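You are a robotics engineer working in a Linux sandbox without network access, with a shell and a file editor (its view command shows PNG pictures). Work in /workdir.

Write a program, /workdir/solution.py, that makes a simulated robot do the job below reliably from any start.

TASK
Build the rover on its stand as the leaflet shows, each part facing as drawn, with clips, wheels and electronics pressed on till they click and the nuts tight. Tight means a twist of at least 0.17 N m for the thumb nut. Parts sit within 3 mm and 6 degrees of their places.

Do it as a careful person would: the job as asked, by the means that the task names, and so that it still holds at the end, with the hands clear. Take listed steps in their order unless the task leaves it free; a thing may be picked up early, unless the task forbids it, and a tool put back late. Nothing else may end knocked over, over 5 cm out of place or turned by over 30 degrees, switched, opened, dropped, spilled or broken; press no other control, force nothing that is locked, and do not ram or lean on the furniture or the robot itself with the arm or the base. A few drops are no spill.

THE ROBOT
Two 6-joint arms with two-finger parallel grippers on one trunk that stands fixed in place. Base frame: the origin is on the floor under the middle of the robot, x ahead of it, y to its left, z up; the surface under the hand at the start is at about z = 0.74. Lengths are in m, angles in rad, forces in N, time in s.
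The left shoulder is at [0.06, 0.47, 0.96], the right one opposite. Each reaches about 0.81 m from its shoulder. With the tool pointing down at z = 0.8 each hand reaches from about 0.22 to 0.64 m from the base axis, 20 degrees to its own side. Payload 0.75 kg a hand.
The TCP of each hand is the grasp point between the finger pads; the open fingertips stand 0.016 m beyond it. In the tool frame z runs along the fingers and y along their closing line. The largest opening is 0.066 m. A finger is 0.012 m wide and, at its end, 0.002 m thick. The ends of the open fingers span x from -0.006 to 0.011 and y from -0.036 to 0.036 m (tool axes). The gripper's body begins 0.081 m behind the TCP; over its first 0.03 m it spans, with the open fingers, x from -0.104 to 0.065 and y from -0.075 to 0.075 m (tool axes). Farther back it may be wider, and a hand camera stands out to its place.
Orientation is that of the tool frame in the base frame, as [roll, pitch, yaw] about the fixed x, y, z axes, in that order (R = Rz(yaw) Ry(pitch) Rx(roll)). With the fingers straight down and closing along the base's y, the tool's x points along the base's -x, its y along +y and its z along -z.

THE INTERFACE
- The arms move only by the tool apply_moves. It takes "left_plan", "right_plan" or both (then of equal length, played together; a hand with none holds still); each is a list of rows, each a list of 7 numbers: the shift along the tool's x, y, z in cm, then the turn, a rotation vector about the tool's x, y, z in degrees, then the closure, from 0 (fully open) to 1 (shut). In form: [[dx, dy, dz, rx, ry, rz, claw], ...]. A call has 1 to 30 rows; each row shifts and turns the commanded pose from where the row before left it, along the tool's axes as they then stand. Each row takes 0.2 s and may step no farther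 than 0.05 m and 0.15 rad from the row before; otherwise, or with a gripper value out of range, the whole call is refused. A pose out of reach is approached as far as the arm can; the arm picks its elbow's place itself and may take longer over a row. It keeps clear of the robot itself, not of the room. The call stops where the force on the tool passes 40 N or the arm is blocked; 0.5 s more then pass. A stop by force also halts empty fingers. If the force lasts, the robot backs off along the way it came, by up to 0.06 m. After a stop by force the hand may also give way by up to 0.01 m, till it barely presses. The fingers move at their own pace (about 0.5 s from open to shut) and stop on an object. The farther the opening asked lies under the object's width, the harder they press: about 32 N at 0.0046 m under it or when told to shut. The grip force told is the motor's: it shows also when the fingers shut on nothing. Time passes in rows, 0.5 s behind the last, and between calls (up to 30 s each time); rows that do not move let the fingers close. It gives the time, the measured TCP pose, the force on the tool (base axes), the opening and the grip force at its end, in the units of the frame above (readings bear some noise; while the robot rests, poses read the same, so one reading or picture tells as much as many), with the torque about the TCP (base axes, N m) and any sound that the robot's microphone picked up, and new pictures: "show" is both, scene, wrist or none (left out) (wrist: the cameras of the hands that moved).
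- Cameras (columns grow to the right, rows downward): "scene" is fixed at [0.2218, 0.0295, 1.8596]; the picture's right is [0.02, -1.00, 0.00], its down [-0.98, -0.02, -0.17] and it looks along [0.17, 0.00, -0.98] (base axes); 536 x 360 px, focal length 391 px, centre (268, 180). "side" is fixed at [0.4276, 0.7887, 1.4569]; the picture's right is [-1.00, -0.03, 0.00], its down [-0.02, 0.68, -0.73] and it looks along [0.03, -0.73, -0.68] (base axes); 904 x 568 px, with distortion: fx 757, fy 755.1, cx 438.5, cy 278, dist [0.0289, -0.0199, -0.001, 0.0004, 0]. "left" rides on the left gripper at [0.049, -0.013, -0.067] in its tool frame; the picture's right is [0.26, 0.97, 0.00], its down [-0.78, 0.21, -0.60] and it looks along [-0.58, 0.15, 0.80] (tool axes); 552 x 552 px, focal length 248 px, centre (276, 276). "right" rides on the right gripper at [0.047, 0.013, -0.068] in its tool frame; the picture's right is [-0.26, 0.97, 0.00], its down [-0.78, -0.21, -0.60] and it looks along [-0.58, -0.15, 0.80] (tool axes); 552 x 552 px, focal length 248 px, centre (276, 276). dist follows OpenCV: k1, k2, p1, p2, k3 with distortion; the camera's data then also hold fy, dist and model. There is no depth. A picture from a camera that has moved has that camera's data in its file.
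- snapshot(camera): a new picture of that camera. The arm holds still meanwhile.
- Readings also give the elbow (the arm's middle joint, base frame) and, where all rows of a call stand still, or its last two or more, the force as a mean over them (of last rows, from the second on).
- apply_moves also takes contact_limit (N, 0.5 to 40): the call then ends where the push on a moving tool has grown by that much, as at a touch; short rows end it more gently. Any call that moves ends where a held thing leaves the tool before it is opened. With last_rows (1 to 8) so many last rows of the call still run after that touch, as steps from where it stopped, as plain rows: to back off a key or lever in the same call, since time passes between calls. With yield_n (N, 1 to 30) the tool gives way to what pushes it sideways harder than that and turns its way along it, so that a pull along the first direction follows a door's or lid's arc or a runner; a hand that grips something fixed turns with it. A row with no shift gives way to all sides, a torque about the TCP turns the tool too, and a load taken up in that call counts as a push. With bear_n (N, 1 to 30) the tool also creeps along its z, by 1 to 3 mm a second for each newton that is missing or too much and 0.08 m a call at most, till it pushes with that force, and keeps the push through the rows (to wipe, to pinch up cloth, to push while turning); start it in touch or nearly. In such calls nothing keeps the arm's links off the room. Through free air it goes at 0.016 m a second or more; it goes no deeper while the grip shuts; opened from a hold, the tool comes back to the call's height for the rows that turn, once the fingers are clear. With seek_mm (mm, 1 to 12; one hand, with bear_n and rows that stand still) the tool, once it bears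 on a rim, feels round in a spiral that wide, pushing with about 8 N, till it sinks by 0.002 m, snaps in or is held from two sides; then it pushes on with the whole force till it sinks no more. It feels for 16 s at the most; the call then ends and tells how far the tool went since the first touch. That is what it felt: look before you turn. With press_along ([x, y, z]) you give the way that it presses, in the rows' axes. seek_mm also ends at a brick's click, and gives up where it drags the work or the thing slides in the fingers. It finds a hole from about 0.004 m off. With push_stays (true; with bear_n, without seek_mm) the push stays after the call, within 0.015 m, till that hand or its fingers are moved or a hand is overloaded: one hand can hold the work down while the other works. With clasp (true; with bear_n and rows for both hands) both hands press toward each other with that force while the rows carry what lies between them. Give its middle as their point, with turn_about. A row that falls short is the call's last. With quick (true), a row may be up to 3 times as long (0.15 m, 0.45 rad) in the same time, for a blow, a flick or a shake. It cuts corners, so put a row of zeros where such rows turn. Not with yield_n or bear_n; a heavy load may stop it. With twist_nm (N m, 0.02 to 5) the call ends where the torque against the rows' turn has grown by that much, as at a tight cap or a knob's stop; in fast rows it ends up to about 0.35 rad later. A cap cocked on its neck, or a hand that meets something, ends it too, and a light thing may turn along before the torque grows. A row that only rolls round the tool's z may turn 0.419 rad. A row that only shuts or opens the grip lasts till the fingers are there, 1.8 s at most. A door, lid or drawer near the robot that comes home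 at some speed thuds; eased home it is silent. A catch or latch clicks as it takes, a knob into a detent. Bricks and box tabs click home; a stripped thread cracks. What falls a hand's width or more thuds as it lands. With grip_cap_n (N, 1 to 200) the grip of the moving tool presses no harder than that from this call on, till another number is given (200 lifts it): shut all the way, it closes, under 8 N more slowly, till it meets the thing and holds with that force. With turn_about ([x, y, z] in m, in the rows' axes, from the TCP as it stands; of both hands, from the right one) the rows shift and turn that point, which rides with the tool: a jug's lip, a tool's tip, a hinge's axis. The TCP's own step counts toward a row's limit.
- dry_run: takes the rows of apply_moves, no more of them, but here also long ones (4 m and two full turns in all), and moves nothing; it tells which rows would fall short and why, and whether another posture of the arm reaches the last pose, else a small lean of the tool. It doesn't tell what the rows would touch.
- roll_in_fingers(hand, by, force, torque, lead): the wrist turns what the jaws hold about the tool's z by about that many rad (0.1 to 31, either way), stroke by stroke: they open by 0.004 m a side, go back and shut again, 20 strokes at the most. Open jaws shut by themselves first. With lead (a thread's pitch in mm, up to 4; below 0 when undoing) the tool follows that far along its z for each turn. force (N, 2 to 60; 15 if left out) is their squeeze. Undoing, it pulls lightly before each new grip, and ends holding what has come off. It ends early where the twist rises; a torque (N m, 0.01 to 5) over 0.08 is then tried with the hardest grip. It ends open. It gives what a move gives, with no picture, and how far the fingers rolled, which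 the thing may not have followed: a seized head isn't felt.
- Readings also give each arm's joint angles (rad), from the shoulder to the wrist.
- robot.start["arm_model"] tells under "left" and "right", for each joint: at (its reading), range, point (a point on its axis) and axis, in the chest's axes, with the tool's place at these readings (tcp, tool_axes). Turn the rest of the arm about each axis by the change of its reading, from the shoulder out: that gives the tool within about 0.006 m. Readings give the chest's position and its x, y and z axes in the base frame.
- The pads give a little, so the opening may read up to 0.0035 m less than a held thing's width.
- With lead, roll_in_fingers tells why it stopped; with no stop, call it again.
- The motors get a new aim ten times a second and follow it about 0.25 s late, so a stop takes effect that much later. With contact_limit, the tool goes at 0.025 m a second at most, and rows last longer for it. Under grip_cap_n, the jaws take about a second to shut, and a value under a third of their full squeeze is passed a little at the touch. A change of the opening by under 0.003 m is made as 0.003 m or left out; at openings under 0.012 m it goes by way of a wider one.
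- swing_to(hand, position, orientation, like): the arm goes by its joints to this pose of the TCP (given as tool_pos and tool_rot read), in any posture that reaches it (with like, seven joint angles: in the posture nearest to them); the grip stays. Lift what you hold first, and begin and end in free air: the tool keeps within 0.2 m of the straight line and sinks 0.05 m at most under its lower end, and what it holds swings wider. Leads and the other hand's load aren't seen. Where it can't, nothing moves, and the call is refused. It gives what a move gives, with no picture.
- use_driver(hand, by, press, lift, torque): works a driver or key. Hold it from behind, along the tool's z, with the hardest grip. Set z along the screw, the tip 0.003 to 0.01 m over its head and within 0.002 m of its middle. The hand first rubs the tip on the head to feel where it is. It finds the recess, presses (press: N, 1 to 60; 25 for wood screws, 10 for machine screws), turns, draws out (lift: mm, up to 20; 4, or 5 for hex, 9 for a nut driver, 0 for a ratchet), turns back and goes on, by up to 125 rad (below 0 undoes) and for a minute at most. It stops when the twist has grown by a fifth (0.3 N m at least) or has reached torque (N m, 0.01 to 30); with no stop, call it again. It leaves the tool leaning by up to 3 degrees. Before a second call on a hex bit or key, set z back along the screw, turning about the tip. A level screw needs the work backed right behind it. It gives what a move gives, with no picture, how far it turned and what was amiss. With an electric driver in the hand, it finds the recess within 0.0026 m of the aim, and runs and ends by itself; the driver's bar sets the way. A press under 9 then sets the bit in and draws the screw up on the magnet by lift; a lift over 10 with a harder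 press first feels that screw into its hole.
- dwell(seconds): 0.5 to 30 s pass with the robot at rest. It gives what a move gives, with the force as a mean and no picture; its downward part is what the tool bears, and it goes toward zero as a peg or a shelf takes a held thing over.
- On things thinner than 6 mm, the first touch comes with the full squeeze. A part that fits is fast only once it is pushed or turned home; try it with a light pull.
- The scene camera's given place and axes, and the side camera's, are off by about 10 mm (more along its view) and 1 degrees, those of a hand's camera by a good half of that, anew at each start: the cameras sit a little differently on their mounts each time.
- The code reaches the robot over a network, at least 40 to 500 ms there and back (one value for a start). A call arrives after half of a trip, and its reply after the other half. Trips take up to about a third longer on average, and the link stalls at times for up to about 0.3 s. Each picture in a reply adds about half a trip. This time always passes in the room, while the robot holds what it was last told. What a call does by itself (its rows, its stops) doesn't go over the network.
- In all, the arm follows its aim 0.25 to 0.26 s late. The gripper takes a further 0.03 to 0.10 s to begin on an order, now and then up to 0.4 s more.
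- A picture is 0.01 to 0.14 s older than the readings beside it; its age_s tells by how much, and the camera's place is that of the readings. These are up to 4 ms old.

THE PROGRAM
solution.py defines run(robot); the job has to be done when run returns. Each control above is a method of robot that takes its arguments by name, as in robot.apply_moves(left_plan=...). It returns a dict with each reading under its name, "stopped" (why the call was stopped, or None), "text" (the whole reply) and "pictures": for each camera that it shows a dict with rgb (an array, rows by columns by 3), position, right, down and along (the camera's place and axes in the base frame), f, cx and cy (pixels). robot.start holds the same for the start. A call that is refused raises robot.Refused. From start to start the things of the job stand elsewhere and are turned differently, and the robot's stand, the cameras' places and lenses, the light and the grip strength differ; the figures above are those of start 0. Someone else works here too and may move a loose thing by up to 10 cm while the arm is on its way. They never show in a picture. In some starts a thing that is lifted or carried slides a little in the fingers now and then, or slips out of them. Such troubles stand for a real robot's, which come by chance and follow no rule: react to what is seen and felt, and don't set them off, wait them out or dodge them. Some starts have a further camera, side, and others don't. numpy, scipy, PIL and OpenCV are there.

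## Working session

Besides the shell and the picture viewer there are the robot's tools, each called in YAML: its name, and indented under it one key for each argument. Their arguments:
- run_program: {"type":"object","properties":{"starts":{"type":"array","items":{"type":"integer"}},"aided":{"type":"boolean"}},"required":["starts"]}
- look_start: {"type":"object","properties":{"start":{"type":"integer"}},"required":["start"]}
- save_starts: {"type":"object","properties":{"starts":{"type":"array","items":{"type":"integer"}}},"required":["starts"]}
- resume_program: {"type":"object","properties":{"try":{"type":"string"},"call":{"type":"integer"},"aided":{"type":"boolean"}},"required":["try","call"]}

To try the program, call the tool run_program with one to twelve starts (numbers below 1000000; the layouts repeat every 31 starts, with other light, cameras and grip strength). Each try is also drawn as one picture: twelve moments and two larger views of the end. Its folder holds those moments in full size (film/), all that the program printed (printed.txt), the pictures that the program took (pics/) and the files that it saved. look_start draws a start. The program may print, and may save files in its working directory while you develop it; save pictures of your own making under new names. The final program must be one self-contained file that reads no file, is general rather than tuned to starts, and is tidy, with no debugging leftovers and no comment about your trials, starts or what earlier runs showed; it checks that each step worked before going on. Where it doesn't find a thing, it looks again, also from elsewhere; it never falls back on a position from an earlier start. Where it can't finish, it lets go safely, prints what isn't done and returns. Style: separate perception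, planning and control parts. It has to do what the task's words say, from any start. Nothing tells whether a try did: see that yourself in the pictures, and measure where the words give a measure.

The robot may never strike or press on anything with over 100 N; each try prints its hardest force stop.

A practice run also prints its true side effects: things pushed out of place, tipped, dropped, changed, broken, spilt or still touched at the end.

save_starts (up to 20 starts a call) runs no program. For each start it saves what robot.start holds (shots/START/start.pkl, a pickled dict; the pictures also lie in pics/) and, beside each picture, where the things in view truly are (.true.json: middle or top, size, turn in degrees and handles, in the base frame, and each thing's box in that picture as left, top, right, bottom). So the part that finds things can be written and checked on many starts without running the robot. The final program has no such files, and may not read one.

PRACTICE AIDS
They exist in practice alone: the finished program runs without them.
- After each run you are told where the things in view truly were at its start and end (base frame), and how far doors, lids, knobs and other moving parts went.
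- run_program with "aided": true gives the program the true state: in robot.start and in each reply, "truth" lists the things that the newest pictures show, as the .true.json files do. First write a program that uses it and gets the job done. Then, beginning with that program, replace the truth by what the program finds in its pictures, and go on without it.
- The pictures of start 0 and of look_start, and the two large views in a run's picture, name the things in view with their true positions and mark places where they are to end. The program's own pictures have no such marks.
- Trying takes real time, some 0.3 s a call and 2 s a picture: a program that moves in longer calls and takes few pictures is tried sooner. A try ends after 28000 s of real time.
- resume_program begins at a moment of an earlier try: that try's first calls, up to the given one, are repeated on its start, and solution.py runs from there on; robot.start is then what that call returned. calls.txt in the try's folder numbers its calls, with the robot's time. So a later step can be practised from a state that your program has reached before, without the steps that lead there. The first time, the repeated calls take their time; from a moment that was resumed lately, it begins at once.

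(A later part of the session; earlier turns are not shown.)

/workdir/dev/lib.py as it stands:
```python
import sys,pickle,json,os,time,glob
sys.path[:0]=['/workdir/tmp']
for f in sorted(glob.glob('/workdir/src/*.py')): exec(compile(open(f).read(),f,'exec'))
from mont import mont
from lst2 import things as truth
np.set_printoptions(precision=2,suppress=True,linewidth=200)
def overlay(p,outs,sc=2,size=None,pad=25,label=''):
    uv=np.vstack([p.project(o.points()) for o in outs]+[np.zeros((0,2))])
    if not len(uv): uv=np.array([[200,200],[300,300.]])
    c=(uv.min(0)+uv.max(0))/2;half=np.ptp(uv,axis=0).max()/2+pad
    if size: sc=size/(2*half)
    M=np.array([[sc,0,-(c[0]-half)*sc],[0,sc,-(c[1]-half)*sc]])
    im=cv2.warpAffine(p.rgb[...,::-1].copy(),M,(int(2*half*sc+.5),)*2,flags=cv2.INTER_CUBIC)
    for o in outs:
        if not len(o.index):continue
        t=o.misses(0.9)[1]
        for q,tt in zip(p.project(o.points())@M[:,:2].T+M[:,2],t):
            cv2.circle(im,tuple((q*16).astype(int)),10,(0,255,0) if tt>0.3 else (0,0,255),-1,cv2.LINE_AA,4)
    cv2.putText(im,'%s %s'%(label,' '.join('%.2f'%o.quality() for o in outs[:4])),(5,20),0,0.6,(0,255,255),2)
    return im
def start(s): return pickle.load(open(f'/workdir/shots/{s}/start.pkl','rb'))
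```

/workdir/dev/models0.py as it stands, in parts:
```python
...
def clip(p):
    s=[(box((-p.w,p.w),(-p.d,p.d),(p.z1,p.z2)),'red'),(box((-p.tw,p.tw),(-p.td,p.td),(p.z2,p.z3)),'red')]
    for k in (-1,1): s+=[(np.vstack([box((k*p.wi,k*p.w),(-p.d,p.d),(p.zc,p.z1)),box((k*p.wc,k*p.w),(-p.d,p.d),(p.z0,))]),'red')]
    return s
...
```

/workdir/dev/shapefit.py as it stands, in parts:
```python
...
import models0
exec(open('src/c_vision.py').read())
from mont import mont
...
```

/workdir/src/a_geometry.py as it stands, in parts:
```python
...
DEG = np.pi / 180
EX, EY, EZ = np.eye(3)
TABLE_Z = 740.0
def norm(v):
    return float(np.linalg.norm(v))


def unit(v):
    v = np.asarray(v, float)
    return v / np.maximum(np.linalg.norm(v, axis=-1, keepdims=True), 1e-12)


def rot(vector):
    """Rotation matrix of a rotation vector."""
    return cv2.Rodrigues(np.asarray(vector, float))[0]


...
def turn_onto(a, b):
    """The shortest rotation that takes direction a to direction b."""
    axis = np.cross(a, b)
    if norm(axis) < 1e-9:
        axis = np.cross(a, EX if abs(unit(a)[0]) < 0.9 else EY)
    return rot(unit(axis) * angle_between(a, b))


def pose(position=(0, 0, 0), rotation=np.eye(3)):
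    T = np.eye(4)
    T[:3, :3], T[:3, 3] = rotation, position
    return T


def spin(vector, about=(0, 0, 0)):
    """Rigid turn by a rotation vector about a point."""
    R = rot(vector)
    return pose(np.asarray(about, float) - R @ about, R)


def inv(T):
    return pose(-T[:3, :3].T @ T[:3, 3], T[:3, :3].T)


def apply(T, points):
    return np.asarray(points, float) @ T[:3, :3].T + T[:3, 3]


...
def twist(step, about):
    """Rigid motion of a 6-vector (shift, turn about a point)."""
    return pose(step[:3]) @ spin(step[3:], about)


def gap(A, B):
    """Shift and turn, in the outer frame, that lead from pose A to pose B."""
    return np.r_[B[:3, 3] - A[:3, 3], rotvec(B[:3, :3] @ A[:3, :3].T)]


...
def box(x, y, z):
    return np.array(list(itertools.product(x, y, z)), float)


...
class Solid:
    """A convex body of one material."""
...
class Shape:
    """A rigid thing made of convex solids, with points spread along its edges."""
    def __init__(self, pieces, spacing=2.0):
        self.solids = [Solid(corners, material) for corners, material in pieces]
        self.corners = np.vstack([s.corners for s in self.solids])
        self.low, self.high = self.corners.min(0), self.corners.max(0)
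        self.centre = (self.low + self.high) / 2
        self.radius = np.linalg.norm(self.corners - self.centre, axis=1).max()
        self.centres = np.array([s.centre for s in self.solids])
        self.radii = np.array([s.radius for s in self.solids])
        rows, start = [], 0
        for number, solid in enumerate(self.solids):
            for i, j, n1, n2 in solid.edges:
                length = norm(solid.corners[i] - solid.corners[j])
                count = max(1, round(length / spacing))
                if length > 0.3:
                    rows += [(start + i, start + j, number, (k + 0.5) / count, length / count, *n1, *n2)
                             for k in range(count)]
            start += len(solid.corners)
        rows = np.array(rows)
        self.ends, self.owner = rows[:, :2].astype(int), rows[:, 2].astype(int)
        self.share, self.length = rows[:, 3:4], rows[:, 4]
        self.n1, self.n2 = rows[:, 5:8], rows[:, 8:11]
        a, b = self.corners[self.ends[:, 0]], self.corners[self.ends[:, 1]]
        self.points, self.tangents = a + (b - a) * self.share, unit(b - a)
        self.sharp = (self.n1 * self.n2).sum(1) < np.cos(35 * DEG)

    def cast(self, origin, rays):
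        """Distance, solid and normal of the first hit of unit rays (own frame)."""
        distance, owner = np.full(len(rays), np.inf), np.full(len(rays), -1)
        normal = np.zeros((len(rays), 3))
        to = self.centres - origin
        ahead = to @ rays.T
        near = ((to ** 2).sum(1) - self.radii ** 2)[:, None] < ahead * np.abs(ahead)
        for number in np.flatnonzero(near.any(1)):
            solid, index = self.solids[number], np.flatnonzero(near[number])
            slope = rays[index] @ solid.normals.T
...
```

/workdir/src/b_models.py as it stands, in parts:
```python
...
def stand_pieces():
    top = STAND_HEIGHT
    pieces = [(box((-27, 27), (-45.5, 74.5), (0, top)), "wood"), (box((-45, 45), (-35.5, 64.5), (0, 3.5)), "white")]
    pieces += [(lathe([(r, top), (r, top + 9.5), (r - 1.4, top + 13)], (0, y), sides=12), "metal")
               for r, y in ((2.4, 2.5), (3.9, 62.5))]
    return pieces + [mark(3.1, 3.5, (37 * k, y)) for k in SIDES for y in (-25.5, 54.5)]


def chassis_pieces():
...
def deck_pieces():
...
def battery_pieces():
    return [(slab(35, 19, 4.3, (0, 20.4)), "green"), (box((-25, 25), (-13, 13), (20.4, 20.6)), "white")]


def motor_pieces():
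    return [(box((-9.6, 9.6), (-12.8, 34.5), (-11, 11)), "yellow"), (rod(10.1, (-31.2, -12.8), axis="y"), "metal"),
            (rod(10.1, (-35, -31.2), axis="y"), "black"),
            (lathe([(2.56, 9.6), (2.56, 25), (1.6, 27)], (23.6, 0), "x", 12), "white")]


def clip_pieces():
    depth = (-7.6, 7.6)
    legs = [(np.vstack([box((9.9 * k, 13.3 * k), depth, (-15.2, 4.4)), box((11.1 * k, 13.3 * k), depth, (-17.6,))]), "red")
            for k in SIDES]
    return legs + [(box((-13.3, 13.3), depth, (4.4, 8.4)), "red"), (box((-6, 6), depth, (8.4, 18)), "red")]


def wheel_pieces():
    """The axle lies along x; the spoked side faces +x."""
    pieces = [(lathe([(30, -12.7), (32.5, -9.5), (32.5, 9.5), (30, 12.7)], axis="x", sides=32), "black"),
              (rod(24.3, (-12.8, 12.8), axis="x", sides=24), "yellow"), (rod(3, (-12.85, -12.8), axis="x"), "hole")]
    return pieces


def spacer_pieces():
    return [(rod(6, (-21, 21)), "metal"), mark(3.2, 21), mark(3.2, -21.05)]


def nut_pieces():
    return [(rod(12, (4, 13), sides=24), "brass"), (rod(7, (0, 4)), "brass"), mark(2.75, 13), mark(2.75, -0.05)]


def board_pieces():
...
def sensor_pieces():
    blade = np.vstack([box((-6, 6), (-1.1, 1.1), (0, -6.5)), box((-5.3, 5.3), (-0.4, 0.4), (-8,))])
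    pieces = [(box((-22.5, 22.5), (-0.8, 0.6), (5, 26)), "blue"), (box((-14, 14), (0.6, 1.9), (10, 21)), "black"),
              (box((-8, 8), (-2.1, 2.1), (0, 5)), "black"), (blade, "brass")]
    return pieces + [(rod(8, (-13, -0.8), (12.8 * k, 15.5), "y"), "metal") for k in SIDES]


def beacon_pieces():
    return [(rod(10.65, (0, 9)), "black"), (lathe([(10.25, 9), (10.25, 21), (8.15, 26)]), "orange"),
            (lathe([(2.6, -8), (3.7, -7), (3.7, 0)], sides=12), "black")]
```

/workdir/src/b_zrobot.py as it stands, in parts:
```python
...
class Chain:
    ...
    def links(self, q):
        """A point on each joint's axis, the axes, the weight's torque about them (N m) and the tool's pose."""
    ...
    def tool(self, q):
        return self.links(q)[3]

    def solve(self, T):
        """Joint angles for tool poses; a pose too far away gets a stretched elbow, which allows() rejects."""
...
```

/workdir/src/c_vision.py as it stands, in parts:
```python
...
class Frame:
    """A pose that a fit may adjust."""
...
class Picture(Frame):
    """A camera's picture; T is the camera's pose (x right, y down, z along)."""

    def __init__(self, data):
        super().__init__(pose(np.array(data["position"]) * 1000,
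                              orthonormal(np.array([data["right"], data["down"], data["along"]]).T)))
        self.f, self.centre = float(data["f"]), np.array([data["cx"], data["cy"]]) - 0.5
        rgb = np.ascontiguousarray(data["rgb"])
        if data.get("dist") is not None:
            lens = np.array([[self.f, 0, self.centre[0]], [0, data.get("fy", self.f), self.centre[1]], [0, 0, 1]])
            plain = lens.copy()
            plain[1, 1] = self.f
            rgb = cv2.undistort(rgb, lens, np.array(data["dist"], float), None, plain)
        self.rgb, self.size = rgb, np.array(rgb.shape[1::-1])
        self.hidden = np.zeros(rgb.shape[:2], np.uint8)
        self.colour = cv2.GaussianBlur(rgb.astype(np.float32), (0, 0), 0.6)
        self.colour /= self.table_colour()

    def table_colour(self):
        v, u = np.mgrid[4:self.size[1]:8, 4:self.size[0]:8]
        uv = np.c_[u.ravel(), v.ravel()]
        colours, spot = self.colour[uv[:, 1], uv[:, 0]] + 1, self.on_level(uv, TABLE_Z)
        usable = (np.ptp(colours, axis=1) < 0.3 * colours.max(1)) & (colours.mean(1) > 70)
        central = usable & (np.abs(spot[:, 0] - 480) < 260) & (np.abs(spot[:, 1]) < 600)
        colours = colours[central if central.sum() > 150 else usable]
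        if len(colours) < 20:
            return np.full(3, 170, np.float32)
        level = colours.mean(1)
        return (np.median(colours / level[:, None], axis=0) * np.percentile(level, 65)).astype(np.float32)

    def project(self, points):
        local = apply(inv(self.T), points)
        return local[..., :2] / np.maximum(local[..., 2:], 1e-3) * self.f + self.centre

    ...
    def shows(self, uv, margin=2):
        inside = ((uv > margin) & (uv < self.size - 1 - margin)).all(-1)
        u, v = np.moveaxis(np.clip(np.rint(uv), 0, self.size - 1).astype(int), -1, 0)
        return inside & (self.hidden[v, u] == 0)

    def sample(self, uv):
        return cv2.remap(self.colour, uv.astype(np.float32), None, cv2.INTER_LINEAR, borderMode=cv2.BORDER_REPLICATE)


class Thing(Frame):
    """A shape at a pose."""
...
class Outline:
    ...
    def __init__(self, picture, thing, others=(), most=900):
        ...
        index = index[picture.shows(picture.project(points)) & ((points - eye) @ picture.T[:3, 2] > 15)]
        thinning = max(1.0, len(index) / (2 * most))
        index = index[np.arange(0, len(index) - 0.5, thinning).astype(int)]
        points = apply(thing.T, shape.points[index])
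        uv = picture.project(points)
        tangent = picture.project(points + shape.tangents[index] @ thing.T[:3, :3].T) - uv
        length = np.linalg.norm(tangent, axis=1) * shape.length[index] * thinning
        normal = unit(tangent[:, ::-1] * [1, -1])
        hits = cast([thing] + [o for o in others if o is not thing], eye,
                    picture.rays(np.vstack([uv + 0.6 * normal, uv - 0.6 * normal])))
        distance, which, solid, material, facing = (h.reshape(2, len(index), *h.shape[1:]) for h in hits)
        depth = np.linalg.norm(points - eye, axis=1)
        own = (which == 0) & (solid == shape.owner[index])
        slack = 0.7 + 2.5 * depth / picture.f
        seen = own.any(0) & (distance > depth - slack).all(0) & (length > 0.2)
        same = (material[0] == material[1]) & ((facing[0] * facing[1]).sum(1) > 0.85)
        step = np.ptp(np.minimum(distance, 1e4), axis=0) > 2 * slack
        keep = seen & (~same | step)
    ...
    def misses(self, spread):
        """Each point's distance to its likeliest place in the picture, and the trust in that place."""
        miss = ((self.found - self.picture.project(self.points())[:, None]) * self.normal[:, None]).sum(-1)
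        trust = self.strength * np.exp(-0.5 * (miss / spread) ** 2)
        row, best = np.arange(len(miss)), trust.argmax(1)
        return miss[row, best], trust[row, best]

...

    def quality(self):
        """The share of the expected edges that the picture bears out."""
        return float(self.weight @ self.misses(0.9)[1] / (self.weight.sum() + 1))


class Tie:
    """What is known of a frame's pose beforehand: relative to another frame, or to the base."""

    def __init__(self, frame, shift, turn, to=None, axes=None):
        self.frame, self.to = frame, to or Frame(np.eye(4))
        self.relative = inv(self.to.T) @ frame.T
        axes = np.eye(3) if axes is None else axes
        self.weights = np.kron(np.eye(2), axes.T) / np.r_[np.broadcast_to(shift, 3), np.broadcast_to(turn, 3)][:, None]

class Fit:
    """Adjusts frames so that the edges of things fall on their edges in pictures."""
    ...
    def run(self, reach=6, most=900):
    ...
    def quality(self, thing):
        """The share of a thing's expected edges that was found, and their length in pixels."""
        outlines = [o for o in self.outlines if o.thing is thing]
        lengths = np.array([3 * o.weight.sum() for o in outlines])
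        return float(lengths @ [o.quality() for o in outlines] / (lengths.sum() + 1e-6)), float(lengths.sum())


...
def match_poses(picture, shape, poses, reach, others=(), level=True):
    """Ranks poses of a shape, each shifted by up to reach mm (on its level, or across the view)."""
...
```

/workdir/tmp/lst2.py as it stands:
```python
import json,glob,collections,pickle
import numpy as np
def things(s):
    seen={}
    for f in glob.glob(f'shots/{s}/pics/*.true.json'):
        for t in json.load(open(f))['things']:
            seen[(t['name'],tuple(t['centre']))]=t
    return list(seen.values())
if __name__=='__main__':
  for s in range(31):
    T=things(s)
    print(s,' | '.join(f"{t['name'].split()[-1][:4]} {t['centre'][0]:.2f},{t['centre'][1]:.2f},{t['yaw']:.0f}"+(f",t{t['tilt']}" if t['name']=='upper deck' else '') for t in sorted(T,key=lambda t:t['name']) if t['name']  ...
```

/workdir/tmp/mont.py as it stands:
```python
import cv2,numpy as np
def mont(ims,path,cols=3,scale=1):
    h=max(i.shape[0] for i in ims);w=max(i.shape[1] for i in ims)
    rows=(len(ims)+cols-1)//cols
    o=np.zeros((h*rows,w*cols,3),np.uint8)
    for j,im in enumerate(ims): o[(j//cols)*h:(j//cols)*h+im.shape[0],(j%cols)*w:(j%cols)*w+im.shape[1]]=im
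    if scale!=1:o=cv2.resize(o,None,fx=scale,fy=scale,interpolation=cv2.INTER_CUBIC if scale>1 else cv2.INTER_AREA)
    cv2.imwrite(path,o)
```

View /workdir/tmp/a.png

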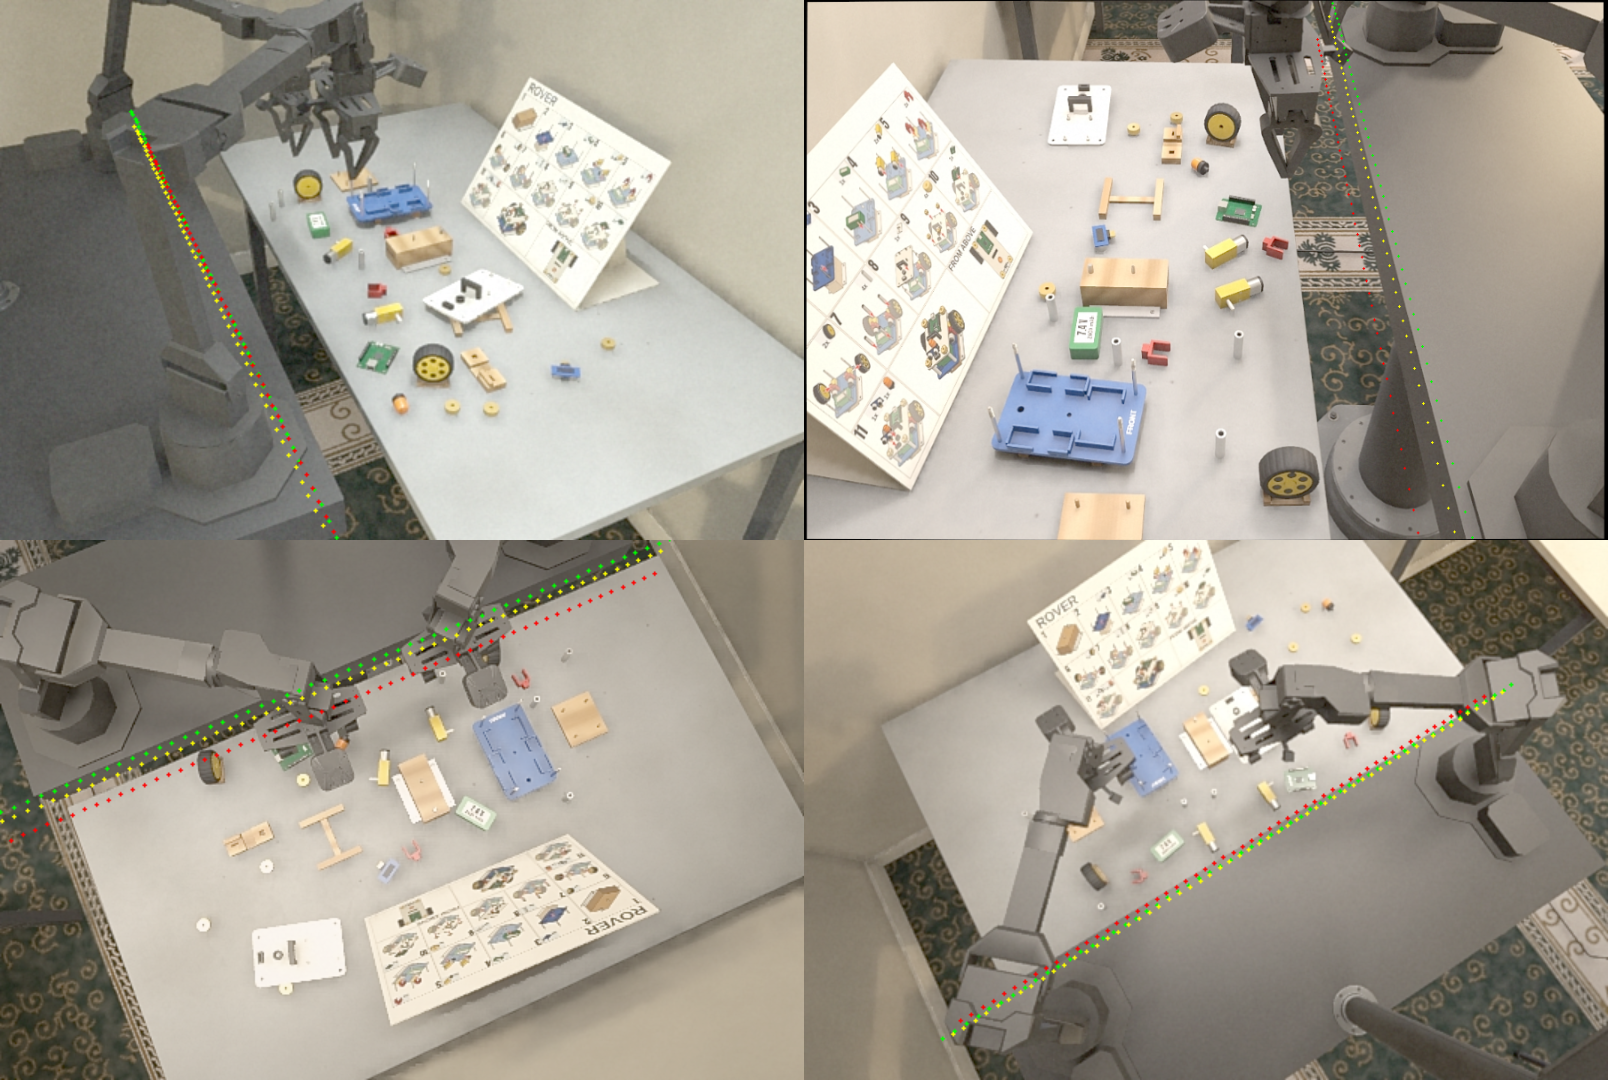

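```bash
cd /workdir
python3 - <<'E'
import re
p='src/a_geometry.py';s=open(p).read()
s=s.replace('''        self.sharp = (self.n1 * self.n2).sum(1) < np.cos(35 * DEG)
''','''        self.sharp = (self.n1 * self.n2).sum(1) < np.cos(35 * DEG)
        self.probes = np.vstack([self.corners, self.points])
        self.planes = np.vstack([np.c_[s.normals, s.offsets] for s in self.solids])
        self.faces = np.array([len(s.normals) for s in self.solids])

    def distances(self, points, chosen=None):
        """How far points (own frame) lie outside each solid, or each chosen one; never more than it really is."""
        chosen = np.ones(len(self.solids), bool) if chosen is None else chosen
        planes, faces = self.planes[np.repeat(chosen, self.faces)], self.faces[chosen]
        return np.maximum.reduceat(planes[:, :3] @ points.T + planes[:, 3:], np.cumsum(faces) - faces, axis=0)
''')
s=s.replace('''        self.solids = [Solid(corners, material) for corners, material in pieces]
''','''        self.pieces, self.solids = pieces, [Solid(corners, material) for corners, material in pieces]
''')
s=s.replace('''def gap(A, B):''','''def carried_along(points, origins, axes):
    """Shift and turn at points for a unit turn about each axis."""
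    return np.concatenate([np.cross(axes, points - origins), axes], -1)


def gap(A, B):''')
open(p,'w').write(s)

p='src/c_vision.py';s=open(p).read()
s=s.replace('''        self.rgb, self.size = rgb, np.array(rgb.shape[1::-1])
        self.hidden = np.zeros(rgb.shape[:2], np.uint8)
        self.colour = cv2.GaussianBlur(rgb.astype(np.float32), (0, 0), 0.6)
        self.colour /= self.table_colour()

    def table_colour(self):
''','''        self.rgb = rgb  #D
        self.size, self.hidden, self.riders = np.array(rgb.shape[1::-1]), np.zeros(rgb.shape[:2], np.uint8), []
        smooth = cv2.GaussianBlur(rgb.astype(np.float32), (0, 0), 0.6)
        self.levels = (smooth / self.table_colour(smooth) * self.SCALE).astype(np.uint16)

    def table_colour(self, smooth):
''')
s=s.replace('''    """A camera's picture; T is the camera's pose (x right, y down, z along)."""
''','''    """A camera's picture; T is the camera's pose (x right, y down, z along)."""

    SCALE = np.float32(8192)
''')
s=s.replace("colours, spot = self.colour[uv[:, 1], uv[:, 0]] + 1,","colours, spot = smooth[uv[:, 1], uv[:, 0]] + 1,")
s=s.replace('''        return cv2.remap(self.colour, uv.astype(np.float32), None, cv2.INTER_LINEAR, borderMode=cv2.BORDER_REPLICATE)
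''','''        levels = cv2.remap(self.levels, uv.astype(np.float32), None, cv2.INTER_LINEAR, borderMode=cv2.BORDER_REPLICATE)
        return levels / self.SCALE

    def cover(self, things, margin):
        """The pixels that things cover, widened by a margin."""
        mask = np.zeros_like(self.hidden)
        for thing in things:
            for solid in thing.shape.solids:
                corners = apply(thing.T, solid.corners)
                uv = self.project(corners[(corners - self.T[:3, 3]) @ self.T[:3, 2] > 2])
                if len(uv) > 2:
                    cv2.fillConvexPoly(mask, cv2.convexHull(np.clip(np.rint(uv), -9999, 9999).astype(np.int32)), 1)
        return cv2.dilate(mask, cv2.getStructuringElement(cv2.MORPH_ELLIPSE, (2 * margin + 1,) * 2))

    def share_seen(self, thing):
        """How much of a thing lies in the picture and outside its hidden parts."""
        points = apply(thing.T, thing.shape.points[::max(1, len(thing.shape.points) // 40)])
        return float((self.shows(self.project(points)) & ((points - self.T[:3, 3]) @ self.T[:3, 2] > 15)).mean())
''')
s=s.replace('''        hits = cast([thing] + [o for o in others if o is not thing], eye,
''','''        riders = [Thing(rider.shape, picture.T @ rider.T) for rider in picture.riders]
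        hits = cast([thing] + [o for o in others if o is not thing] + riders, eye,
''')
s=s.replace('''    def quality(self):
        """The share of the expected edges that the picture bears out."""
        return float(self.weight @ self.misses(0.9)[1] / (self.weight.sum() + 1))
''','''    def quality(self):
        """The share of the expected edges that the picture bears out."""
        return float(self.weight @ self.misses(0.9)[1] / (self.weight.sum() + 1))

    def evidence(self):
        """The thing's pose as seen from the camera, and the information on it, in the thing's own axes."""
        (miss, trust), T = self.misses(0.7), self.thing.T
        pull, weight = self.pull() @ T[:3, :3], np.sqrt(trust * self.weight) / 0.8
        rows = np.c_[pull, np.cross(self.thing.shape.points[self.index], pull)] * weight[:, None]
        information = rows.T @ rows
        step = np.linalg.solve(information + np.diag(np.repeat([4.0, 0.08], 3) ** -2), rows.T @ (miss * weight))
        return inv(self.picture.T) @ T @ pose(step[:3], rot(step[3:])), information
''')
open(p,'w').write(s)

p='src/b_models.py';s=open(p).read()
s+='''

def leaflet_pieces():
    sheet = box((0, 1.5), (-210, 210), (0, 297)) @ rot(30 * DEG * EY).T
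    return [(sheet, "white")]


class Kind:
    """A sort of part: its shape, the ways it can lie and the places where it can be pinched.

    downs: own directions that point down when it lies on the table, the usual ones first.
    raised: heights of holders on which it may be found.
    pinches: middle, closing direction and width of each pair of faces that the fingers can take.
    axle: its axis, if it is round; halves: axes about which half a turn changes nothing.
    """

    def __init__(self, name, pieces, colour, downs, pinches=(), axle=None, halves=(), raised=()):
        self.name, self.colour, self.pinches, self.axle, self.raised = name, colour, pinches, axle, raised
        self.shape = Shape(pieces, 2.0)
        self.body = Shape([piece for piece in pieces if piece[1] != "hole"], 4.0)
        self.rests = [self.resting(unit(down)) for down in downs]
        self.flips = [np.eye(4)] + [spin(np.pi * axis) for axis in halves]

    def resting(self, down):
        """The pose, over the table's origin, in which it lies on the face that is in this direction."""
        planes = ConvexHull(self.body.corners).equations
        centre = self.body.centre if self.axle is None else self.axle * (self.axle @ self.body.centre)
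        face = planes[np.argmax(planes[:, :3] @ down / -(planes[:, :3] @ centre + planes[:, 3]))]
        R = turn_onto(face[:3], -EZ)
        return pose([*-(R @ centre)[:2], TABLE_Z - face[3]], R)

    def nearest(self, T, wanted):
        """Of all poses that look just like T, the one turned most like another."""
        poses = [T @ flip for flip in self.flips]
        if self.axle is not None:
            poses = [pose(P[:3, 3], turn_onto(wanted[:3, :3] @ self.axle, P[:3, :3] @ self.axle) @ wanted[:3, :3])
                     for P in poses]
        return min(poses, key=lambda P: norm(gap(P, wanted)[3:]))


STAND = Kind("stand", stand_pieces(), "wood", [-EZ])
LEAFLET = Kind("leaflet", leaflet_pieces(), "white", [])
CHASSIS = Kind("chassis", chassis_pieces(), "blue", [-EZ])
DECK = Kind("upper deck", deck_pieces(), "black", [-EZ], raised=[10])
BATTERY = Kind("battery", battery_pieces(), "green", [-EZ], halves=[EZ])
MOTOR = Kind("motor", motor_pieces(), "yellow", [-EZ, EZ, -EX])
CLIP = Kind("clip", clip_pieces(), "red", [EY, -EZ, EX], halves=[EZ])
WHEEL = Kind("wheel", wheel_pieces(), "black", [-EZ, EX, -EX], axle=EX, raised=[3.5])
SPACER = Kind("spacer", spacer_pieces(), "metal", [-EZ, EX], axle=EZ, halves=[EX], raised=[6])
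NUT = Kind("thumb nut", nut_pieces(), "brass", [-EZ, EZ], axle=EZ)
BOARD = Kind("board", board_pieces(), "green", [-EZ])
SENSOR = Kind("sensor", sensor_pieces(), "blue", [-EY, EY, (0, -0.4, 1), (1, -0.2, 0.3), (-1, -0.2, 0.3)])
BEACON = Kind("beacon", beacon_pieces(), "orange", [(1, 0, 0), EZ], axle=EZ)
'''
open(p,'w').write(s)
E
cat > src/d_map.py <<'E'


# ======================================================================================
# Perception: the map of the table, and the arms' calibration against it
# ======================================================================================

def soften(information, covariance):
    """Information that is left when a further error is added."""
    return np.linalg.solve(np.eye(6) + information @ covariance, information)


class Calibration:
    """What parts one arm's readings from the truth: joint offsets, bending under weight and the camera's mount."""

    SPREAD = np.r_[np.array([1.2, 1.2, 1.2, 2, 2, 3.5]) * DEG, 1e-6, 0.0015, 0.003, 0.01, 0.015, 1e-6,
                   [7] * 3, [0.7 * DEG] * 3]

    def __init__(self, chain, mount):
        self.chain, self.first_mount = chain, mount
        self.values, self.prior = np.zeros(18), np.diag(self.SPREAD ** -2)

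    def error(self, q):
        return self.values[:6] + self.values[6:12] * self.chain.links(q)[2]

    def true(self, reading):
        return reading + self.error(reading)

    def reading(self, q):
        return q - self.error(q - self.values[:6])

    def mount(self):
        return twist(self.values[12:], FINGERTIP) @ self.first_mount

    def camera(self, reading):
        return self.chain.tool(self.true(reading)) @ self.mount()

    def slopes(self, readings, points):
        """How points that ride with the camera move and turn with each value."""
        origins, axes, torque, T = self.chain.links(self.true(readings))
        joints = carried_along(points[:, None], origins, axes)
        tool_axes, tip = T[:, :3, :3].transpose(0, 2, 1), T[:, :3, :3] @ FINGERTIP + T[:, :3, 3]
        shifts = np.concatenate([tool_axes, 0 * tool_axes], -1)
        slopes = [joints, joints * torque[..., None], shifts, carried_along(points[:, None], tip[:, None], tool_axes)]
        return T @ self.mount(), np.concatenate(slopes, 1).transpose(0, 2, 1)

    def find_fingers(self, pictures):
        """Takes the camera's mount from where the fingers show in its pictures."""
        camera = Frame(self.mount())
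        views = [Picture.seen_from(picture, camera) for picture in pictures]
        fingers = [Thing(finger_shape(picture.opening), np.eye(4)) for picture in pictures]
        fits = []
        for depth in (-12, -6, 0, 6, 12):
            camera.T = self.first_mount
            for _, T in match_poses(views[0], fingers[0].shape, [pose(camera.T[:3, 2] * depth)], 20, level=False):
                camera.T = inv(T) @ self.first_mount
                fit = Fit(list(zip(views, fingers)), [Tie(camera, 7, 0.6 * DEG)], alone=True).run(8)
                fits.append((np.mean([outline.quality() for outline in fit.outlines]), camera.T, fit.information))
        quality, self.first_mount, information = max(fits, key=lambda entry: entry[0])
        lever = np.eye(6)
        lever[:3, 3:] = np.cross(np.eye(3), self.first_mount[:3, 3] - FINGERTIP).T
        self.prior[12:, 12:] = soften(lever.T @ information @ lever, np.diag(np.repeat([0.3, 0.4 * DEG], 3) ** 2))
        return quality


class WristPicture(Picture):
    """A picture from a hand's camera, with the fingers left out."""

    def __init__(self, data, calibration, reading, opening, holding):
        super().__init__(data)
        self.calibration, self.reading, self.opening = calibration, reading, opening
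        self.T, tool = calibration.camera(reading), inv(calibration.mount())
        ends, roots = (Thing(shape(opening), self.T @ tool) for shape in (finger_shape, finger_root_shape))
        self.hidden = self.cover([roots], 10)
        if holding:
            self.riders = [Thing(finger_shape(opening, 0.7), tool)]
        else:
            self.hidden |= self.cover([ends], 5)


class Part(Thing):
    """A thing of a known kind at one place. If it is moved, a new Part stands for it."""

    def __init__(self, kind, T):
        super().__init__(kind.shape, T)
        self.kind, self.body = kind, kind.body

    def middle(self):
        return apply(self.T, self.shape.centre)

    def rest(self):
        """The nearest pose in which it would lie on the bare table, if there is one near."""
        for rest in self.kind.rests:
            for flip in self.kind.flips:
                T = self.kind.nearest(flip @ np.eye(4) * 0 + rest, self.T)
        return None


class Sighting:
    """Where one picture shows a part, relative to the camera."""

    def __init__(self, outline, part):
        picture = outline.picture
        self.calibration, self.reading, self.part = picture.calibration, picture.reading, part
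        self.seen, information = outline.evidence()
        ray = inv(self.seen)[:3, 3] - part.shape.centre
        extent = np.ptp(picture.project(outline.points()), axis=0).mean() + 1
        floor = np.diag(np.repeat([0.2 + 0.001 * norm(ray), 0.2 * DEG + 0.3 / extent], 3) ** 2)
        floor[:3, :3] += np.outer(ray, ray) * (0.5 / extent) ** 2
        if part.kind.axle is not None:
            floor[3:, 3:] += 1e4 * np.outer(part.kind.axle, part.kind.axle)
        self.information = soften(information, floor)
E
python3 - <<'E'
exec(open('/workdir/dev/lib.py').read())
for k in (CHASSIS,DECK,MOTOR,CLIP,WHEEL,SPACER,NUT,SENSOR,BEACON):
    print(k.name,[(r[2,:3].round(2).tolist(),round(r[2,3]-740,1)) for r in k.rests])
E
```

```text
chassis [([0.0, -0.12, 0.99], np.float64(13.8))]
upper deck [([0.0, 0.0, 1.0], np.float64(4.0))]
motor [([0.0, 0.0, 1.0], np.float64(11.0)), ([-0.0, 0.0, -1.0], np.float64(11.0)), ([1.0, -0.01, -0.0], np.float64(10.0))]
clip [([0.0, -1.0, 0.0], np.float64(7.6)), ([0.0, 0.0, 1.0], np.float64(17.6)), ([-1.0, 0.0, 0.0], np.float64(13.3))]
wheel [([0.0, -0.1, 1.0], np.float64(32.4)), ([-1.0, 0.0, 0.0], np.float64(12.8)), ([1.0, 0.0, 0.0], np.float64(12.8))]
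spacer [([0.0, 0.0, 1.0], np.float64(21.0)), ([-0.98, -0.2, 0.0], np.float64(5.9))]
thumb nut [([0.0, 0.0, 1.0], np.float64(0.0)), ([-0.0, 0.0, -1.0], np.float64(13.0))]
sensor [([0.0, 1.0, 0.0], np.float64(13.0)), ([-0.0, -1.0, -0.01], np.float64(2.2)), ([0.0, 0.19, -0.98], np.float64(25.7)), ([-0.99, 0.13, -0.0], np.float64(22.4)), ([0.99, 0.13, -0.0], np.float64(22.4))]
beacon [([-0.98, 0.19, -0.03], np.float64(10.8)), ([-0.0, 0.0, -1.0], np.float64(26.0))]
```

```bash
cd /workdir; python3 - <<'E'
import sys,collections;sys.path.insert(0,'tmp')
from lst2 import things
c=collections.defaultdict(collections.Counter)
for s in range(31):
    for t in things(s): c[t['name']][(round(t['centre'][2]*1000),t.get('tilt'))]+=1
for k,v in c.items(): print(k,dict(v))
E
```

```text
rover chassis {(784, 0): 31}
upper deck {(765, 6): 1, (756, 0): 11, (767, 7): 2, (768, 0): 9, (768, 8): 2, (766, 9): 1, (763, 8): 1, (763, 7): 1, (765, 7): 1, (767, 9): 1, (765, 10): 1}
rover battery {(750, 0): 31}
rover motor {(751, 90): 62}
tall spacer {(761, 0): 117, (746, 90): 3, (769, 0): 3, (765, 0): 1}
rover wheel {(776, 90): 62}
motor clip {(748, 90): 62}
thumb nut {(746, 0): 91, (747, 0): 2}
```

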